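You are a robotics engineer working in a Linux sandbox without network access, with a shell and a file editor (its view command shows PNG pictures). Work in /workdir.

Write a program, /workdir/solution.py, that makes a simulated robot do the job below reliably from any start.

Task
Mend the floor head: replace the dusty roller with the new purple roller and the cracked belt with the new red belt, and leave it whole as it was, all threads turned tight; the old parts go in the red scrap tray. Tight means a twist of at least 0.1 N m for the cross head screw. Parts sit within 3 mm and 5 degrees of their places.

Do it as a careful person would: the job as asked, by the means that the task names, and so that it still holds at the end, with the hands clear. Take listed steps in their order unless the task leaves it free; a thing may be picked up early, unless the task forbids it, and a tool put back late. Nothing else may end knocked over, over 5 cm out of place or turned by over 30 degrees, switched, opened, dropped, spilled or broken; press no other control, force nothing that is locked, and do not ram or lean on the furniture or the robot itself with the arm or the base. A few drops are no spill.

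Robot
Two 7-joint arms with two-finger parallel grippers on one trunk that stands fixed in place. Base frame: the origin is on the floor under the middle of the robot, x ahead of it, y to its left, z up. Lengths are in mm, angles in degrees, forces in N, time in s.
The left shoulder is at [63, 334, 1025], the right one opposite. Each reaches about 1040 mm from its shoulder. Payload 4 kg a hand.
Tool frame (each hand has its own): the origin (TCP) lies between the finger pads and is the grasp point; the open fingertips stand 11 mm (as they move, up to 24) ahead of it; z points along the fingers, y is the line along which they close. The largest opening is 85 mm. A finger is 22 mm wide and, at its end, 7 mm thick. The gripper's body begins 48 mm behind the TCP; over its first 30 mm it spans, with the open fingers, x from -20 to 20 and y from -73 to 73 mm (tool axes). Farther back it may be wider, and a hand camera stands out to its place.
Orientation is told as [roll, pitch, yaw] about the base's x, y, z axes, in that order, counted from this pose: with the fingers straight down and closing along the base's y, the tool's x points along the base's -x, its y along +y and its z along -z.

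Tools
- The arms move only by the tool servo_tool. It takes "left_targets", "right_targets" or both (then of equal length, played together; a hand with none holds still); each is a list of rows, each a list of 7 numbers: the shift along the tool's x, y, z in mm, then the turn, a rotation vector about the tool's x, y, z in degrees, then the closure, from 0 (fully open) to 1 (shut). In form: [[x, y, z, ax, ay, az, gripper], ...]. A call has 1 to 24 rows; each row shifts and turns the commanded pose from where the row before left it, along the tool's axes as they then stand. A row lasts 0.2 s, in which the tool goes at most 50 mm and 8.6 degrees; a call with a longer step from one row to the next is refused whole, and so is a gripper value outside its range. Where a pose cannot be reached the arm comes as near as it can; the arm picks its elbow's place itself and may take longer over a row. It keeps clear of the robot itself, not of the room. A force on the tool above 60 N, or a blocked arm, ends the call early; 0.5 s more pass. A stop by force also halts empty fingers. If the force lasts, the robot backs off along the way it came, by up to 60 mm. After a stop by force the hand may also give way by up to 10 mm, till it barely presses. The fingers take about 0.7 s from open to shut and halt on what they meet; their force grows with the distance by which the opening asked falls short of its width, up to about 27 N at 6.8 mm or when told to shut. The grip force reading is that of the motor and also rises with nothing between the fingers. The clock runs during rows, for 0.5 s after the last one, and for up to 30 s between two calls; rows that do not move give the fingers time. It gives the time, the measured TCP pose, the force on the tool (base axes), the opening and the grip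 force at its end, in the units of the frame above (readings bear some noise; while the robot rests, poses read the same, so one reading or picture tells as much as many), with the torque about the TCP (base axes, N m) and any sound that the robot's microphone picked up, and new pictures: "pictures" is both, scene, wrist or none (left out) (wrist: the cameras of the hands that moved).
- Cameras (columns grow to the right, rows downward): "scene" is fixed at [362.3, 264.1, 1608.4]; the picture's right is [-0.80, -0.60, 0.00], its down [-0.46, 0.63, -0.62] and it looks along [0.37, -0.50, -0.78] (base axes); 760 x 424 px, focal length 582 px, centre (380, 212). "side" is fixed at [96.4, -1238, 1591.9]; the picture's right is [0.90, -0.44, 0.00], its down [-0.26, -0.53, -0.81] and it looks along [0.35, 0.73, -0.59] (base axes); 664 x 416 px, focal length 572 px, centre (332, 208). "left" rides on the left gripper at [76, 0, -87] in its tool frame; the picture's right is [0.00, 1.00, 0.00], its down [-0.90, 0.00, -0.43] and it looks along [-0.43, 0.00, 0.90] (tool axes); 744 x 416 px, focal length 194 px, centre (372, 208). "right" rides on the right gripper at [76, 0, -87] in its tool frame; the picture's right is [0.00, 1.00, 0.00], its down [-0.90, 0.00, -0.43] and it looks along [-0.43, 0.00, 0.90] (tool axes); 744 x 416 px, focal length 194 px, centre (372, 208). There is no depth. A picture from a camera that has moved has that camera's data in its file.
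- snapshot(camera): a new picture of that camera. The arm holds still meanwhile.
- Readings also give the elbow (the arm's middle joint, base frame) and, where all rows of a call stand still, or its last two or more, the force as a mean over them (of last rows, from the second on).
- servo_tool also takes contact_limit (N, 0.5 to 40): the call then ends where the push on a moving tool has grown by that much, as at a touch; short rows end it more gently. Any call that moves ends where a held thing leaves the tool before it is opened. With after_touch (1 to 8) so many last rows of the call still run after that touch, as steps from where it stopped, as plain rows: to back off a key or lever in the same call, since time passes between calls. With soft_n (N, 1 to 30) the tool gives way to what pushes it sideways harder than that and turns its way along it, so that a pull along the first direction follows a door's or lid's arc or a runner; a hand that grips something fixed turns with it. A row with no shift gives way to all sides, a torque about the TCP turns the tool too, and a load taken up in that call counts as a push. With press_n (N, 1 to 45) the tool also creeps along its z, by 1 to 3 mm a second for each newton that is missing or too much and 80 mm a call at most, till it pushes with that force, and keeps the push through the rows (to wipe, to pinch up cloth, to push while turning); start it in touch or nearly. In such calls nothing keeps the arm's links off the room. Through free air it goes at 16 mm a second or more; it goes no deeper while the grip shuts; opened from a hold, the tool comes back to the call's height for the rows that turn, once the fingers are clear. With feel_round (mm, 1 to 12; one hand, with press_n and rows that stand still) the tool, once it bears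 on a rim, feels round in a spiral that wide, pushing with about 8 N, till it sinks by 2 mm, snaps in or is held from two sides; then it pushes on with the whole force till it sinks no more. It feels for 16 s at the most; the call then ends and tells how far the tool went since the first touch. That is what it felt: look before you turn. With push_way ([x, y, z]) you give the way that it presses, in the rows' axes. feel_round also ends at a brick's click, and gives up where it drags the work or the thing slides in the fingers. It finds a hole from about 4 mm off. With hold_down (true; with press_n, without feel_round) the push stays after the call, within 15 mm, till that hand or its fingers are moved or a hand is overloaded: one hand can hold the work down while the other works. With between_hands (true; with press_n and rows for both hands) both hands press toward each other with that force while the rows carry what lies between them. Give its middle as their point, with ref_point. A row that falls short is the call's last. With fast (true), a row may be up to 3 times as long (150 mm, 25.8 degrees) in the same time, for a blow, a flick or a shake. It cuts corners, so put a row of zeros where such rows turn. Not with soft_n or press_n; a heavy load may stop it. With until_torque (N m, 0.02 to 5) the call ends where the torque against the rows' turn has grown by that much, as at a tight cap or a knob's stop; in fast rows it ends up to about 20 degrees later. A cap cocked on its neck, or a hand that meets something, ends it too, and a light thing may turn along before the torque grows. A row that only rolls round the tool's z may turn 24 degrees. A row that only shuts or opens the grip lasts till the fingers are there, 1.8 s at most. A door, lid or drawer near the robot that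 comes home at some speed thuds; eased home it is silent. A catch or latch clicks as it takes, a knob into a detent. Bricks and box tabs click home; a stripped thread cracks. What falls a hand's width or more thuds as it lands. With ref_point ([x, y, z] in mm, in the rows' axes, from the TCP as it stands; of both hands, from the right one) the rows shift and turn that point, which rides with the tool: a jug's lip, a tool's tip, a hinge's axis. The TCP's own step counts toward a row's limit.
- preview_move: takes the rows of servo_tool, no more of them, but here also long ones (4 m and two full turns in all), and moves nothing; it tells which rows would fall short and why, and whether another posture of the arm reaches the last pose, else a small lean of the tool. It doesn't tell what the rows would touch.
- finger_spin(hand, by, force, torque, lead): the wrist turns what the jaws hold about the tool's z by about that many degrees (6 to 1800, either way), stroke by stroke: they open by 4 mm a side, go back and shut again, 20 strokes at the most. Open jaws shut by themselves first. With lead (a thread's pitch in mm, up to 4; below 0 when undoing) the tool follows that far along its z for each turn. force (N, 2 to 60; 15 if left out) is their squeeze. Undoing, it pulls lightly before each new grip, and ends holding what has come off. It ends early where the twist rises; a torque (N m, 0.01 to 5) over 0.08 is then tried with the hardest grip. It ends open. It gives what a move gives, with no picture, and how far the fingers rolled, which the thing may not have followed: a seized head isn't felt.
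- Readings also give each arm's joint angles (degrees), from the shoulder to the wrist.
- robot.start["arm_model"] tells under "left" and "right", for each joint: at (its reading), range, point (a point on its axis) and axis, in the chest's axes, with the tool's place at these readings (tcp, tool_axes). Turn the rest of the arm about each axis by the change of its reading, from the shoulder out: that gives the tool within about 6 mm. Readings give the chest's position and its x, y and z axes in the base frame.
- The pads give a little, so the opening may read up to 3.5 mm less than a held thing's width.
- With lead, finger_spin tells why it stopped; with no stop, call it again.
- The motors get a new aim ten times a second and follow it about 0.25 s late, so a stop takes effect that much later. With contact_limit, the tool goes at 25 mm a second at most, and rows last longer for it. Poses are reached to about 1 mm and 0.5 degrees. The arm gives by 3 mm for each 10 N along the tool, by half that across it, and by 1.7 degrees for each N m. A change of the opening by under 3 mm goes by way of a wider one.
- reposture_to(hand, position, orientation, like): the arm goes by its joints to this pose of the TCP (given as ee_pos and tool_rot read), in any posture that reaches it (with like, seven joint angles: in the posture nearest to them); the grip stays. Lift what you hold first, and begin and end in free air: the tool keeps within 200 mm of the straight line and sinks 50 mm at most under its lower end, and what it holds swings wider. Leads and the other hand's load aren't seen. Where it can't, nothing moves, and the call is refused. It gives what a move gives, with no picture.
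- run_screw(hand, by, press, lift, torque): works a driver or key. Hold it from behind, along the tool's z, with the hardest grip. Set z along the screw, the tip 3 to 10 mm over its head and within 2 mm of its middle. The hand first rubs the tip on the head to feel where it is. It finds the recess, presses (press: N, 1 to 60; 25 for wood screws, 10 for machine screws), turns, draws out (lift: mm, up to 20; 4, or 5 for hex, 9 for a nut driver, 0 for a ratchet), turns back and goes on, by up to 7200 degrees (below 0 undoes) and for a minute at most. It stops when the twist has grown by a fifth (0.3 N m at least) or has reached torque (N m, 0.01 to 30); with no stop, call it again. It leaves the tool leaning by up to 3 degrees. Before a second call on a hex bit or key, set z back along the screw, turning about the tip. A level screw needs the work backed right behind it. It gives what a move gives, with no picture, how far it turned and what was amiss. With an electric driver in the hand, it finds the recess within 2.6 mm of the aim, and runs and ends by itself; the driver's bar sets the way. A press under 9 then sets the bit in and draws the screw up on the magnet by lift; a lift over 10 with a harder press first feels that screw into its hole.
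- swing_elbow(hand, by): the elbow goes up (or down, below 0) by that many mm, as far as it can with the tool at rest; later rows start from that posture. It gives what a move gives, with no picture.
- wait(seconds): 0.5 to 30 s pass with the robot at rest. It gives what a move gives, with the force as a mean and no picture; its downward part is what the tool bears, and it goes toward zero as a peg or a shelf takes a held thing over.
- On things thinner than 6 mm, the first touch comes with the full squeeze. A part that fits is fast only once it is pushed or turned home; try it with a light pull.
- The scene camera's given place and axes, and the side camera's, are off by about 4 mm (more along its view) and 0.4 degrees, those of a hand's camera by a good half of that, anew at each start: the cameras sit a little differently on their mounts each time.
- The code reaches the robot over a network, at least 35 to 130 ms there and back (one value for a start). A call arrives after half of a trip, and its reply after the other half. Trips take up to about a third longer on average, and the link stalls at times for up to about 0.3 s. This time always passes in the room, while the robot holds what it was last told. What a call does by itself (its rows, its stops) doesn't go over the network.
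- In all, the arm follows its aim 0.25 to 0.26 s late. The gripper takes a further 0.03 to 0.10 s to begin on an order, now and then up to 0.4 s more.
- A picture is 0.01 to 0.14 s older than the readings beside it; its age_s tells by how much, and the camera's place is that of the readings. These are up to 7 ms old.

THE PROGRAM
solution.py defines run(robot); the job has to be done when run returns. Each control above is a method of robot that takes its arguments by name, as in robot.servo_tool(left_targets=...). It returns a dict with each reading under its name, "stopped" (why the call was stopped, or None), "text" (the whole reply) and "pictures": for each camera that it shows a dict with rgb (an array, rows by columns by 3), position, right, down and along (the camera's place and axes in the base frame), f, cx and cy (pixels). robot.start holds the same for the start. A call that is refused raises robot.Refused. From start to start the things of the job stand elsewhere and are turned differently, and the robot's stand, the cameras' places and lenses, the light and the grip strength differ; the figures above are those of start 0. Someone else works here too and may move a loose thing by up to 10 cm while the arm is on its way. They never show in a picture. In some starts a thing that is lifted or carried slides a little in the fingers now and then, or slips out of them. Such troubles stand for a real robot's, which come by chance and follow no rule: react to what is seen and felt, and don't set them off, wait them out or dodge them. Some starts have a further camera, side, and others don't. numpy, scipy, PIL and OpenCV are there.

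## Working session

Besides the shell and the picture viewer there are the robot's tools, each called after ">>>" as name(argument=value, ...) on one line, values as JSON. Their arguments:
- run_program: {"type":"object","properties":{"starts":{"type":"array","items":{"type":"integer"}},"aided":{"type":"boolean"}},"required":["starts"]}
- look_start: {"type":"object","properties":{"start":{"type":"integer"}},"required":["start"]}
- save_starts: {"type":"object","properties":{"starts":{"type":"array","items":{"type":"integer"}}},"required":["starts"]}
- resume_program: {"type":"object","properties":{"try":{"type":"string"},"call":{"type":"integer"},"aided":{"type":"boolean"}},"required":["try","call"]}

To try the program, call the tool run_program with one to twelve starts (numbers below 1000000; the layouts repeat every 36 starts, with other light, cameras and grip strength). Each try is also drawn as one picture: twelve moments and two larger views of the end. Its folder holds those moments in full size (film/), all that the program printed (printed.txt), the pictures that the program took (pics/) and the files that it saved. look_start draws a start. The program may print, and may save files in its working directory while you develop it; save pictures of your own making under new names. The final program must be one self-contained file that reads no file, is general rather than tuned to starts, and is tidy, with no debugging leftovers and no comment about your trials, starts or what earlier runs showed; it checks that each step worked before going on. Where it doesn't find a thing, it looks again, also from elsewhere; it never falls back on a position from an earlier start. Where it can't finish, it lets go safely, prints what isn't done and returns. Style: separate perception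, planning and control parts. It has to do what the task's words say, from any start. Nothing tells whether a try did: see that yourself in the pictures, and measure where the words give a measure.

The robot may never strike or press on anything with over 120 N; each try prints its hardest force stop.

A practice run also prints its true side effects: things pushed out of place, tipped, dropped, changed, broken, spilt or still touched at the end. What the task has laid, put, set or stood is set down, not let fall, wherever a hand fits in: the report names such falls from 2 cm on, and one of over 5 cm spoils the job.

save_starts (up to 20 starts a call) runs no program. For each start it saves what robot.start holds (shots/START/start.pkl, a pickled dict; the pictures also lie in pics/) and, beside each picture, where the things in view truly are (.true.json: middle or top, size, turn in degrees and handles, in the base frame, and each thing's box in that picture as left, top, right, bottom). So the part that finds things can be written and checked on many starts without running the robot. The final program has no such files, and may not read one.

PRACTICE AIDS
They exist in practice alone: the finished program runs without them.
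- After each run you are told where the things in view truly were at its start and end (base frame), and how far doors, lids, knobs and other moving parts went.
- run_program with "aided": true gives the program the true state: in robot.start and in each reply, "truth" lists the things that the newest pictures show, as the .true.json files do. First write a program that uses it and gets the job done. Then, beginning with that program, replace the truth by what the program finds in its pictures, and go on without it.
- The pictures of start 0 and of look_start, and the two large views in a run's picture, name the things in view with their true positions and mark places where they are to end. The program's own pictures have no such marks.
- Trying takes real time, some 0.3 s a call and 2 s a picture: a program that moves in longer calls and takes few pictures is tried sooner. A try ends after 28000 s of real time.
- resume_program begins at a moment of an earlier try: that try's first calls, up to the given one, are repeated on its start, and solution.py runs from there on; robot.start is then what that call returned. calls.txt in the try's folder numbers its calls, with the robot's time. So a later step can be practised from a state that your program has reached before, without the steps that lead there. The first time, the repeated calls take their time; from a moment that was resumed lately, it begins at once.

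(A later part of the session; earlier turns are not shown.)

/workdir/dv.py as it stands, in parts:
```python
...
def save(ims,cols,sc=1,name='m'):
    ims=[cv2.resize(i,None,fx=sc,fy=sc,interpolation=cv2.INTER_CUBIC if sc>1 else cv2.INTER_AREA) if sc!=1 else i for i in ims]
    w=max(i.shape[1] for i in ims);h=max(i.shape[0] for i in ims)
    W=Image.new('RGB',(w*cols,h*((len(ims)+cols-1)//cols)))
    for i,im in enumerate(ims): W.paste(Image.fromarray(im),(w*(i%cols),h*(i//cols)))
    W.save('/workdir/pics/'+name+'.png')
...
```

>>> resume_program(try="067_start89", call=92)

```text
start 89: the program ran to its end; ended at 463 s after 113 calls; force stops 0; side effects: none; picture: runs/068_start89/film.png
truly, at the start (base frame, mm): purple roller middle [552.0, -248.0, 743.0], turned -90.0 degrees; red belt middle [593.0, -390.0, 724.0], turned -122.0 degrees; yellow belt cover middle [685.0, -146.0, 767.0], turned -90.0 degrees; grey sole plate middle [685.0, -263.0, 786.0], turned -90.0 degrees; cross head screw middle [693.0, -188.0, 781.0], turned -90.0 degrees; cross head screw middle [741.0, -205.0, 781.0], turned -90.0 degrees; dusty roller middle [647.0, -253.0, 760.0], turned -90.0 degrees; scrap top [658.0, -570.0, 724.0], turned -90.0 degrees; yellow bristle strip middle [610.0, -725.0, 785.0], turned -90.0 degrees; red scrap tray middle [658.0, -570.0, 732.0], turned -90.0 degrees; green bristle strip middle [660.0, -725.0, 785.0], turned -90.0 degrees; electric cross screwdriver middle [829.0, -460.0, 879.0], turned -90.0 degrees; green bristle strip middle [710.0, -725.0, 785.0], turned -90.0 degrees; way bar (green end pushed in: it drives in; red: o middle [834.0, -460.0, 828.0], slid to -5.0 (shut -5.0, open 5.0); yellow bristle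 strip middle [760.0, -725.0, 785.0], turned -90.0 degrees; electric cross screwdriver shaft middle [828.0, -460.0, 775.0], turned to 0.0 degrees (shut 0.0, open 360.0)
truly, at the end (base frame, mm): purple roller middle [552.0, -248.0, 743.0], turned -90.0 degrees; red belt middle [593.0, -390.0, 724.0], turned -122.0 degrees; yellow belt cover middle [685.0, -146.0, 767.0], turned -90.0 degrees; grey sole plate middle [685.0, -263.0, 786.0], turned -90.0 degrees; cross head screw middle [693.0, -189.0, 786.0], turned -58.0 degrees; cross head screw middle [741.0, -205.0, 786.0], turned -102.0 degrees; dusty roller middle [647.0, -253.0, 760.0], turned -90.0 degrees; scrap top [658.0, -570.0, 724.0], turned -90.0 degrees; blue mailer right front ear middle [477.0, 461.0, 721.0], turned to -0.0 degrees (shut 90.0, open 0.0); blue mailer right wall top middle [560.0, 415.0, 721.0], turned to 0.0 degrees (shut 90.0, open 0.0); blue mailer right inner wall middle [560.0, 381.0, 721.0], turned to 0.0 degrees (shut 90.0, open 0.0); blue mailer right outer wall middle [560.0, 450.0, 721.0], turned to -0.0 degrees (shut 90.0, open 0.0); electric cross screwdriver middle [831.0, -458.0, 879.0], turned -90.0 degrees; red scrap tray middle [658.0, -570.0, 732.0], turned -90.0 degrees; blue mailer front wall middle [475.0, 580.0, 721.0], turned to 0.0 degrees (shut 90.0, open 0.0); yellow bristle strip middle [610.0, -725.0, 785.0], turned -90.0 degrees
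truly, parts that move: way bar (green end pushed in: it drives in; red: o slides from -5 (shut) to 5 (open) mm: -5 at the start, -5 to -5 on the way, -5 at the end; electric cross screwdriver shaft turns from 0 (shut) to 360 (open) degrees: 0 at the start, 0 to 11400.5 on the way, 11400.5 at the end; blue mailer right front ear turns from 90 (shut) to 0 (open) degrees: -0 at the start, -0 to -0 on the way, -0 at the end; blue mailer right wall top turns from 90 (shut) to 0 (open) degrees: 0 at the start, 0 to 0 on the way, 0 at the end; blue mailer right inner wall turns from 90 (shut) to 0 (open) degrees: 0 at the start, 0 to 0 on the way, 0 at the end; blue mailer right outer wall turns from 90 (shut) to 0 (open) degrees: -0 at the start, -0 to -0 on the way, -0 at the end; blue mailer front wall turns from 90 (shut) to 0 (open) degrees: 0 at the start, 0 to 0 on the way, 0 at the end
ok 0
```

>>> resume_program(try="067_start74", call=105)

```text
start 74: the program ran to its end; ended at 272 s after 28 calls; force stops 0; side effects: fh driver power is still touched; picture: runs/069_start74/film.png
truly, at the start (base frame, mm): purple roller middle [694.0, -57.0, 738.0], turned 170.0 degrees; red belt middle [504.0, -199.0, 724.0], turned -110.0 degrees; yellow belt cover middle [685.0, -146.0, 767.0], turned -90.0 degrees; grey sole plate middle [685.0, -263.0, 786.0], turned -90.0 degrees; cross head screw middle [693.0, -188.0, 781.0], turned -90.0 degrees; cross head screw middle [693.0, -354.0, 781.0], turned -90.0 degrees; cross head screw middle [741.0, -205.0, 781.0], turned -90.0 degrees; cross head screw middle [741.0, -340.0, 781.0], turned -90.0 degrees; dusty roller middle [647.0, -253.0, 760.0], turned -90.0 degrees; scrap top [658.0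, -570.0, 724.0], turned -90.0 degrees; yellow bristle strip middle [610.0, -725.0, 785.0], turned -90.0 degrees; red scrap tray middle [658.0, -570.0, 732.0], turned -90.0 degrees; green bristle strip middle [660.0, -725.0, 785.0], turned -90.0 degrees; green bristle strip middle [710.0, -725.0, 785.0], turned -90.0 degrees; electric cross screwdriver middle [829.0, -460.0, 879.0], turned -90.0 degrees; way bar (green end pushed in: it drives in; red: o middle [834.0, -460.0, 828.0], slid to -5.0 (shut -5.0, open 5.0)
truly, at the end (base frame, mm): purple roller middle [694.0, -57.0, 738.0], turned 170.0 degrees; red belt middle [504.0, -199.0, 724.0], turned -110.0 degrees; yellow belt cover middle [685.0, -146.0, 767.0], turned -90.0 degrees; grey sole plate middle [685.0, -263.0, 786.0], turned -90.0 degrees; cross head screw middle [693.0, -188.0, 786.0], turned -9.0 degrees; cross head screw middle [693.0, -354.0, 786.0], turned -87.0 degrees; cross head screw middle [741.0, -205.0, 786.0], turned -34.0 degrees; cross head screw middle [741.0, -340.0, 786.0], turned -128.0 degrees; dusty roller middle [647.0, -253.0, 760.0], turned -90.0 degrees; scrap top [658.0, -570.0, 724.0], turned -90.0 degrees; electric cross screwdriver middle [623.0, -149.0, 960.0], turned -100.0 degrees; way bar (green end pushed in: it drives in; red: o middle [616.0, -150.0, 909.0], slid to -5.0 (shut -5.0, open 5.0); electric cross screwdriver shaft middle [599.0, -149.0, 859.0], turned to 11780.7 degrees (shut 0.0, open 360.0); leaflet middle [892.0, -118.0, 868.0], turned -89.0 degrees; blue mailer right front ear middle [477.0, 461.0, 721.0], turned to -0.0 degrees (shut 90.0, open 0.0); blue mailer right wall top middle [560.0, 415.0, 721.0], turned to 0.0 degrees (shut 90.0,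 open 0.0)
truly, parts that move: way bar (green end pushed in: it drives in; red: o slides from -5 (shut) to 5 (open) mm: -5 at the start, -5 to -5 on the way, -5 at the end; blue mailer right front ear turns from 90 (shut) to 0 (open) degrees: -0 at the start, -0 to -0 on the way, -0 at the end; blue mailer right wall top turns from 90 (shut) to 0 (open) degrees: 0 at the start, 0 to 0 on the way, 0 at the end; blue mailer right inner wall turns from 90 (shut) to 0 (open) degrees: 0 at the start, 0 to 0 on the way, 0 at the end; blue mailer right outer wall turns from 90 (shut) to 0 (open) degrees: -0 at the start, -0 to -0 on the way, -0 at the end; electric cross screwdriver shaft turns from 0 (shut) to 360 (open) degrees: 0 at the start, 0 to 11780.7 on the way, 11780.7 at the end; blue mailer front wall turns from 90 (shut) to 0 (open) degrees: 0 at the start, 0 to 0 on the way, 0 at the end
FAILED ["3:screwdriver's bit is not to be", "3:screwdriver's bit is not to be"]
```

>>> resume_program(try="067_start56", call=205)

```text
start 56: the program ran to its end; ended at 712 s after 149 calls; force stops 0; side effects: none; picture: runs/070_start56/film.png
truly, at the start (base frame, mm): purple roller middle [604.0, -30.0, 738.0], turned -28.0 degrees; red belt middle [539.0, -486.0, 724.0], turned 148.0 degrees; yellow belt cover middle [685.0, -146.0, 767.0], turned -90.0 degrees; grey sole plate middle [685.0, -263.0, 786.0], turned -90.0 degrees; dusty roller middle [647.0, -253.0, 760.0], turned -90.0 degrees; scrap top [658.0, -570.0, 724.0], turned -90.0 degrees; electric cross screwdriver middle [829.0, -460.0, 879.0], turned -90.0 degrees; red scrap tray middle [658.0, -570.0, 732.0], turned -90.0 degrees; address label middle [713.0, 250.0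, 795.0], turned -90.0 degrees; yellow bristle strip middle [610.0, -725.0, 785.0], turned -90.0 degrees; way bar (green end pushed in: it drives in; red: o middle [834.0, -460.0, 828.0], slid to -5.0 (shut -5.0, open 5.0); green bristle strip middle [660.0, -725.0, 785.0], turned -90.0 degrees; label feeder middle [761.0, 250.0, 757.0], turned -90.0 degrees; green bristle strip middle [710.0, -725.0, 785.0], turned -90.0 degrees
truly, at the end (base frame, mm): purple roller middle [604.0, -30.0, 738.0], turned -28.0 degrees; red belt middle [539.0, -486.0, 724.0], turned 148.0 degrees; yellow belt cover middle [593.0, 78.0, 747.0], turned -120.0 degrees; grey sole plate middle [750.0, -282.0, 792.0], turned -90.0 degrees; dusty roller middle [651.0, -253.0, 777.0], turned -92.0 degrees; cracked belt middle [658.0, -544.0, 737.0], turned -90.0 degrees; scrap top [658.0, -570.0, 724.0], turned -90.0 degrees; red scrap tray middle [658.0, -570.0, 732.0], turned -90.0 degrees; yellow bristle strip middle [610.0, -725.0, 785.0], turned -90.0 degrees; green bristle strip middle [660.0, -725.0, 785.0], turned -90.0 degrees; way bar (green end pushed in: it drives in; red: o middle [834.0, -461.0, 828.0], slid to -5.0 (shut -5.0, open 5.0); green bristle strip middle [710.0, -725.0, 785.0], turned -90.0 degrees; electric cross screwdriver middle [830.0, -461.0, 879.0], turned -90.0 degrees; yellow bristle strip middle [760.0, -725.0, 785.0], turned -90.0 degrees; blue mailer right front ear middle [477.0, 461.0, 721.0], turned to -0.0 degrees (shut 90.0, open 0.0); blue mailer right wall top middle [560.0, 415.0, 721.0], turned to 0.0 degrees (shut 90.0, open 0.0)
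truly, parts that move: way bar (green end pushed in: it drives in; red: o slides from -5 (shut) to 5 (open) mm: -5 at the start, -5 to -5 on the way, -5 at the end; blue mailer right front ear turns from 90 (shut) to 0 (open) degrees: -0 at the start, -0 to -0 on the way, -0 at the end; blue mailer right wall top turns from 90 (shut) to 0 (open) degrees: 0 at the start, 0 to 0 on the way, 0 at the end; blue mailer right inner wall turns from 90 (shut) to 0 (open) degrees: 0 at the start, 0 to 0 on the way, 0 at the end; blue mailer right outer wall turns from 90 (shut) to 0 (open) degrees: -0 at the start, -0 to -0 on the way, -0 at the end; blue mailer front wall turns from 90 (shut) to 0 (open) degrees: 0 at the start, 0 to 0 on the way, 0 at the end; blue mailer right back ear turns from 90 (shut) to 0 (open) degrees: 0 at the start, 0 to 0 on the way, 0 at the end; electric cross screwdriver shaft turns from 0 (shut) to 360 (open) degrees: 11477.6 at the start, 11477.6 to 11477.6 on the way, 11477.6 at the end
FAILED ['8:thing is in the way of the new', '8:thing is in the way of the new']
```

```bash
cd /workdir; grep "^sink\|OFFSET" runs/068_start89/log.txt | paste - - ; grep "^TIP" runs/068_start89/log.txt | cut -c26-46 | tr '\n' ' '; echo; head -12 runs/069_start74/log.txt | cut -c1-150; head -3 runs/070_start56/log.txt | cut -c1-100; python -c "
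from PIL import Image
ims=[Image.open('runs/069_start74/v%03d.png'%i).crop((250,0,500,250)).resize((500,500)) for i in (0,1)]
o=Image.new('RGB',(1000,500))
for i,m in enumerate(ims): o.paste(m,(i*500,0))
o.save('/tmp/a.png')"
```

```text
sink [50.  45.9  0.6]	OFFSET (0, 0) True
sink [50.  58.4]	OFFSET (1, 0) False
sink [50.  54.3]	OFFSET (0, -1) False
sink [50.  65.1]	OFFSET (-1, 0) False
sink [50.  46.2  0.4]	OFFSET (0, 1) True
sink [50.  45.3  0.5]	OFFSET (0, 0) True
sink [50. 54.]	OFFSET (-2, 0) False
sink [50.  46.1  0.3]	OFFSET (-1, 1) True
sink [50.  54.5]	OFFSET (-1, -1) False
sink [50.  68.1]	OFFSET (0, 0) False
sink [50. 58.]	OFFSET (-1, 0) False
sink [50.  46.2  4.6  4.5]	OFFSET (0, 0) True
sink [50.  46.1  0.2]	
] [-0.  -0.3 -0.1] |  ] [-0.2 -0.5  0. ] |  ] [-0.6 -0.   0.1] |  ] [-0.7 -0.   0.1] |  ] [-0.3  0.7 -0.1] |  ] [-0.7 -0.  -0.1] |  ] [-0.8  0.7 -0.2] |  ] [-0.8  0.2 -0.2] |  ] [-0.6 -0.  -0.3] |  ] [-0.5  0.6 -0.3] |  ] [-0.5  1.3 -0.3] |  ] [-0.4  0.6 -0.2] |  ] [-0.6  0.9  0. ] |  
STEP 3 take off the sole plate call 92 t 235.1 real 0
93 r 3  618.3,-148.2,943   0.4,-56.7,-0.2 F 1.1,0.1,2.2 M -0.04,-0.21,-0.02 w 49.5  J 0,37,-43,122,-56,-55,-135
94 VIEW 0 right
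95 r 10  623.4,-149.3,971.7   -0.1,-30.9,0.1 F 0.4,0.4,-2.9 M 0.04,0,0.01 w 49.2  J -12,37,-58,96,-112,-52,-72
96 VIEW 1 right
SETBACK the screwdriver's bit is not to be seen
97 r 0 s 623.4,-149.4,971.8   -0.1,-30.9,0.1 F -0.5,-0.4,-3.3 M 0.01,-0.01,-0.01 w 49.2  J -12,37,-58,96,-112,-52,-72
98 l 3  430.4,400.4,1051.4   -0.3,-0.2,90 F -0.1,0.1,0.3 M 0,0,0.02 w 85.1  J 5,9,20,95,-3,75,104
99 r 3  623.3,-149.4,971.8   -0.1,-30.9,0.1 F 0.3,0.2,-2.1 M -0.01,-0.01,0 w 49.2  J -12,37,-58,96,-112,-52,-72
100 VIEW 2 right
SETBACK the screwdriver's bit is not to be seen
101 r 0 s 623.3,-149.4,971.8   -0.1,-30.9,0.1 F 0,0.2,-3.4 M -0.03,0,0.03 w 49.2  J -12,37,-58,96,-112,-52,-72
STEP 8 fit the new belt call 236 t 409.0 real 0
237 r 11  636.3,-298.4,893.4   12.4,-8.3,21.8 F 0.4,0.7,-0.3 M 0.05,0.01,-0.01 w 0.0  J 6,43,21,75,-
238 r 1  636.3,-298.4,893.2   12.4,-8.2,21.8 F -0.3,-0.4,0.1 M -0.04,0,0.01 w 84.9  J 6,43,21,75,-32
```

View /tmp/a.png

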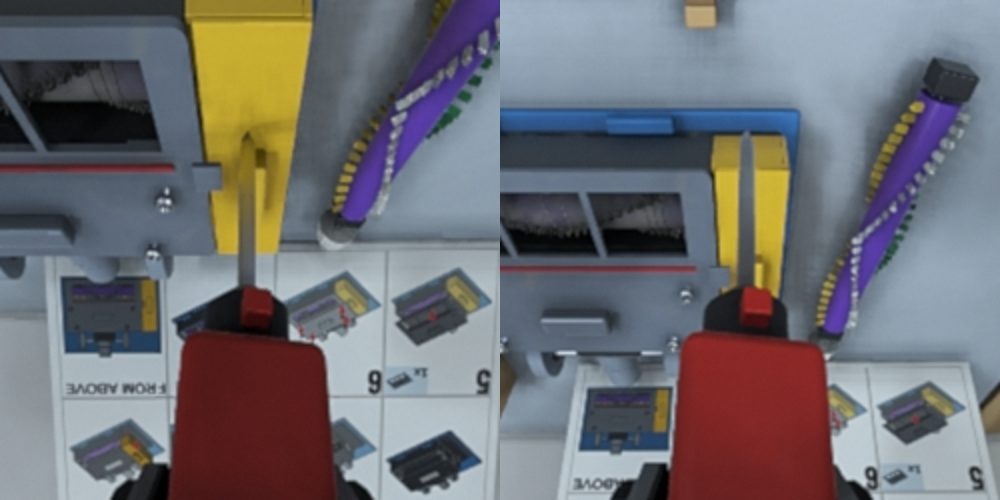

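```bash
cd /workdir && grep -B3 "^sink" runs/068_start89/log.txt | grep -v "^--" | cut -c1-112 | head -48
```

```text
98 r 5 c 824.1,-460.2,922.7   -0.6,-55.6,0.2 F 0.6,-0.4,-2.6 M -0.01,0.1,0.04 w 41.8  J -38,54,-44,88,-52,-16,-9
99 r 6 c 823.7,-459.5,910.5   -0.6,-55.5,0.2 F -0.1,-0.7,-3.6 M 0,0.01,0.06 w 41.8  J -39,56,-45,88,-49,-17,-95
100 r 15 c 823.4,-458.6,865.2   -1.4,-55.6,0.9 F 0.1,-2.5,-2.1 M -0.1,-0.02,-0.02 w 41.8 row 15: touch J -40,63,
sink [50.  45.9  0.6]
106 r 4 c 824.5,-458.6,933.9   -1.4,-55.4,1.2 F -0.2,-0.3,-3.8 M 0.02,0.01,0 w 41.8  J -37,52,-41,87,-55,-13,-93
107 r 5 c 825.6,-458.4,923.6   -1.4,-55.4,1.2 F -0.2,1,-2.5 M -0.02,0,-0.01 w 41.8  J -37,54,-43,87,-53,-15,-94
108 r 6 c 825.7,-458.1,923.6   -1.4,-55.4,1.3 F 0.3,0.6,-3.8 M -0.04,-0.02,0.02 w 41.8 row 2: touch J -37,54,-43
sink [50.  58.4]
114 r 4 c 824.4,-459.5,935   -1.4,-55.4,1.3 F 0.3,0.6,-2.2 M 0.02,0.1,-0.05 w 41.8  J -36,52,-41,87,-55,-13,-94
115 r 5 c 823.1,-460.3,922.2   -0.9,-55.4,0.9 F 0.1,0.9,-4.1 M 0.1,0.01,-0.01 w 41.8  J -38,54,-43,88,-51,-15,-9
116 r 5 c 823.7,-459.7,919.5   -1.1,-55.4,1 F -0.4,0.8,-1.9 M 0.1,0.01,0.01 w 41.8 row 3: touch J -38,54,-43,88,
sink [50.  54.3]
121 r 5 c 822.7,-458.6,939.9   -0.9,-55.5,0.8 F 0.4,-0.4,-2.6 M 0.03,0.03,-0.01 w 41.8  J -37,51,-40,87,-56,-13,
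122 r 3 c 822.9,-459.1,934.7   -1,-55.5,0.8 F -0.1,-0.4,-3.2 M 0.01,0.04,-0.02 w 41.8  J -37,52,-41,87,-54,-14,-
123 r 5 c 823.5,-459.3,930.3   -1,-55.5,0.8 F 0.6,0,-3.4 M 0.04,0.04,0.02 w 41.8 row 4: touch J -37,53,-42,87,-5
sink [50.  65.1]
132 r 5 c 825,-459.2,930.4   -0.9,-51.8,0.7 F 0.6,0.1,-2.5 M -0.01,-0.02,-0.01 w 41.8  J -37,53,-45,84,-81,-16,-
133 r 6 c 825,-458.1,918.6   -0.9,-51.9,0.7 F 0,-0.7,-2.6 M -0.03,0,0 w 41.8  J -38,55,-45,84,-75,-17,-71
134 r 15 c 825.2,-458.1,872.8   -1.9,-51.8,1.3 F -1,-2.2,-3.2 M -0.12,0.04,0 w 41.8 row 15: touch J -39,61,-49,8
sink [50.  46.2  0.4]
141 r 5 c 824.8,-459.4,930.6   -1.5,-51.9,1.1 F 0.4,-0.3,-3.3 M -0.04,0.03,0 w 41.8  J -36,52,-43,84,-80,-15,-68
142 r 6 c 824.8,-458.1,917.8   -1.5,-51.9,1.1 F -0.9,0.1,-3.3 M 0.02,0.03,0 w 41.8  J -37,54,-43,85,-74,-16,-73
143 r 15 c 825.1,-457.6,873   -2.4,-51.8,1.7 F 0.1,-1.2,-0.9 M -0.09,0,0 w 41.8 row 15: touch J -38,61,-48,86,-5
sink [50.  45.3  0.5]
149 r 4 c 823.5,-458.2,941.9   -1.5,-52,1.1 F 0.2,1,-3.5 M -0.01,0.03,0.01 w 41.8  J -35,51,-41,84,-84,-14,-65
150 r 5 c 823.4,-458.9,931.8   -1.6,-52,1.1 F -0.3,-0.6,-2.8 M 0.02,0.01,0.03 w 41.8  J -35,51,-40,84,-79,-13,-7
151 r 6 c 823.9,-459.1,927   -1.6,-52.1,1.1 F 0.7,0.5,-2.5 M -0.02,-0.04,-0.01 w 41.8 row 4: touch J -36,52,-41,
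sink [50. 54.]
158 r 5 c 824.2,-457.3,931.2   -1.6,-52,1.1 F -0.3,0,-2.6 M -0.01,-0.02,0.02 w 41.8  J -36,52,-43,84,-79,-15,-69
159 r 6 c 823.8,-457.9,919   -1.7,-52.2,1.2 F -0.3,-1.8,-4.4 M 0.06,-0.08,0.05 w 41.8  J -37,54,-44,85,-72,-16,-
160 r 15 c 824.9,-457.4,873.2   -2.2,-52,1.5 F 0.6,-0.9,-3.2 M -0.11,0.04,-0.02 w 41.8 row 15: touch J -38,61,-4
sink [50.  46.1  0.3]
166 r 4 c 824.7,-459.8,940.5   -1,-51.6,0.4 F 0.3,-0.3,-3.6 M -0.02,0.04,0.02 w 41.8  J -36,51,-42,83,-87,-15,-6
167 r 5 c 824.6,-459.6,931.4   -1,-51.7,0.5 F 1.1,0.7,-2.7 M -0.04,-0.05,-0.03 w 41.8  J -36,52,-42,84,-82,-14,-
168 r 6 c 824.9,-460,927.3   -0.7,-51.7,0.3 F 0.4,0.6,-2 M 0.07,-0.1,0.01 w 41.8 row 4: touch J -36,52,-41,84,-8
sink [50.  54.5]
173 r 4 c 825.2,-458.8,949.3   -1,-52.1,0.4 F 0.1,0.3,-2.9 M 0,-0.01,-0.03 w 41.8  J -36,50,-41,83,-89,-14,-61
174 r 4 c 824.7,-458.8,942.9   -1,-52.3,0.5 F 0.3,-0.3,-2.9 M -0.05,-0.09,-0.03 w 41.8  J -35,50,-40,84,-85,-13,
175 r 5 c 825.5,-459.8,941.1   -0.9,-52.1,0.4 F 1.3,-0.2,-2.1 M 0,-0.21,-0.01 w 41.8 row 3: touch J -35,50,-39,8
sink [50.  68.1]
181 r 4 c 823.4,-460.1,951.2   -0.9,-53,0.4 F -0.6,0.2,-3.8 M -0.02,0,-0.01 w 41.8  J -34,49,-38,84,-83,-11,-69
182 r 5 c 824.7,-460,939.7   -0.8,-53.2,0.4 F 1.3,-0.3,-2.7 M 0.04,-0.15,-0.01 w 41.8  J -35,50,-39,85,-75,-12,-
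183 r 6 c 825.6,-459,939.5   -1.3,-53,0.8 F 0.3,-0.2,-3.5 M 0.03,-0.1,0 w 41.8 row 3: touch J -34,50,-38,85,-76,
sink [50. 58.]
191 r 5 c 825.5,-458.1,931.7   -1.3,-53.4,0.8 F 0.5,0.5,-2.8 M 0,0.04,0 w 41.8  J -34,51,-38,85,-68,-11,-83
192 r 15 c 826.4,-457.5,890.1   -2.3,-53.2,1.6 F 0.2,-0.3,-2.2 M -0.07,0.04,0.03 w 41.8 row 14: touch J -37,58,-
193 r 4 c 826.2,-457.5,890   -2.3,-53.4,1.6 F -1.2,-0.8,0.3 M -0.07,0.1,-0.01 w 41.8 row 3: touch J -37,58,-45,8
sink [50.  46.2  4.6  4.5]
```

```bash
cd /workdir; ls; wc -l src/*; grep -n "def \|^class " src/f_job.py
```

```text
chk.py
dv.py
ed.py
final.py
h.py
ho.sh
ik.py
last.sh
lg.sh
lib0.py
mk.py
mont.py
pics
rect.py
runs
scr.py
shots
sm.sh
solution.py
src
start0
t1.py
t10.py
t11.py
t12.py
t13.py
t14.py
t15.py
t2.py
t20.py
t21.py
t22.py
t3.py
t4.py
t5.py
t6.py
t7.py
t8.py
t9.py
truth_tab.py
x.py
   91 src/a_head.py
  151 src/b_shapes.py
  365 src/c_perception.py
  337 src/d_planning.py
  177 src/e_control.py
  833 src/f_job.py
   83 src/x_dev.py
 2037 total
26:class Handler:
29:    def __init__(self, robot):
35:    def look(self, hand, at=None):
45:    def travel(self, hand, goal):
49:    def can_travel(self, hand, goal, *further):
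54:    def withdraw(self, hand):
61:    def survey(self, stops):
69:    def look_down_on(self, points):
77:    def look_at(self, pose, all_round=False):
84:    def look_for_changes(self):
94:    def spot(self, kind, views):
102:    def find(self, kind):
104:        def look_closely():
121:    def has_moved(self, kind):
126:    def take(self, kind, grasps):
153:    def lift(self, hand, height):
161:    def gauge(self, holder, watcher=None):
169:    def let_go(self, hand, gap=14, back=45):
175:    def set_down_here(self, hand):
179:    def set_down(self, pose, gap, insist):
193:    def within_reach(self, poses):
198:    def set_down_at_one_of(self, poses, gap=14):
208:    def park(self):
218:    def pick_up(self, kind, grasps, height):
225:    def recover(self):
244:class Job(Handler):
247:    def __init__(self, robot):
254:    def calibrate(self, hand, head, views=()):
268:    def size_up(self):
296:    def make_room(self):
308:    def take_driver(self):
316:    def driver_at(self, point):
320:    def gauge_driver(self):
332:    def push_way_bar(self):
346:    def set_bit(self, point):
353:    def bit_height(self):
357:    def undo_screw(self, point, again):
367:    def tighten_screw(self, point):
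381:    def turn_screws(self, inward):
394:    def sink_driver(self, x, y):
409:    def return_driver(self):
423:    def carry_plate(self, goal):
436:    def take_off_plate(self):
448:    def fetch_cover(self, height):
459:    def take_off_cover(self):
463:    def eye_way_to_tray(self):
469:    def scrap(self, aside):
473:        def places():
485:    def pull_off_belt(self):
489:        def fingertip_at(y, z, lean=0):
502:    def scrap_belt(self):
516:    def take_roller(self, kind):
549:    def scrap_roller(self):
564:    def off_seat(self, kind, seat):
575:    def press_home(self, kind, seat, spots):
592:    def fetch_roller(self):
608:    def fit_roller(self):
612:        def sunk():
637:    def gauge_belt(self, holder):
651:    def pass_belt(self, giver, taker, tools):
668:    def hand_belt_over(self):
676:    def take_belt_back(self):
686:    def fetch_belt(self, above):
702:    def nudge_belt_home(self):
713:    def fit_belt(self):
739:    def settle(self, seat, way_down, spots):
757:    def put_on_cover(self):
763:    def put_on_plate(self):
767:    def steps(self):
786:    def lay_aside(self):
792:    def attempt(self, step, attempts=ATTEMPTS):
807:    def leave_off(self):
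820:def run(robot):
```

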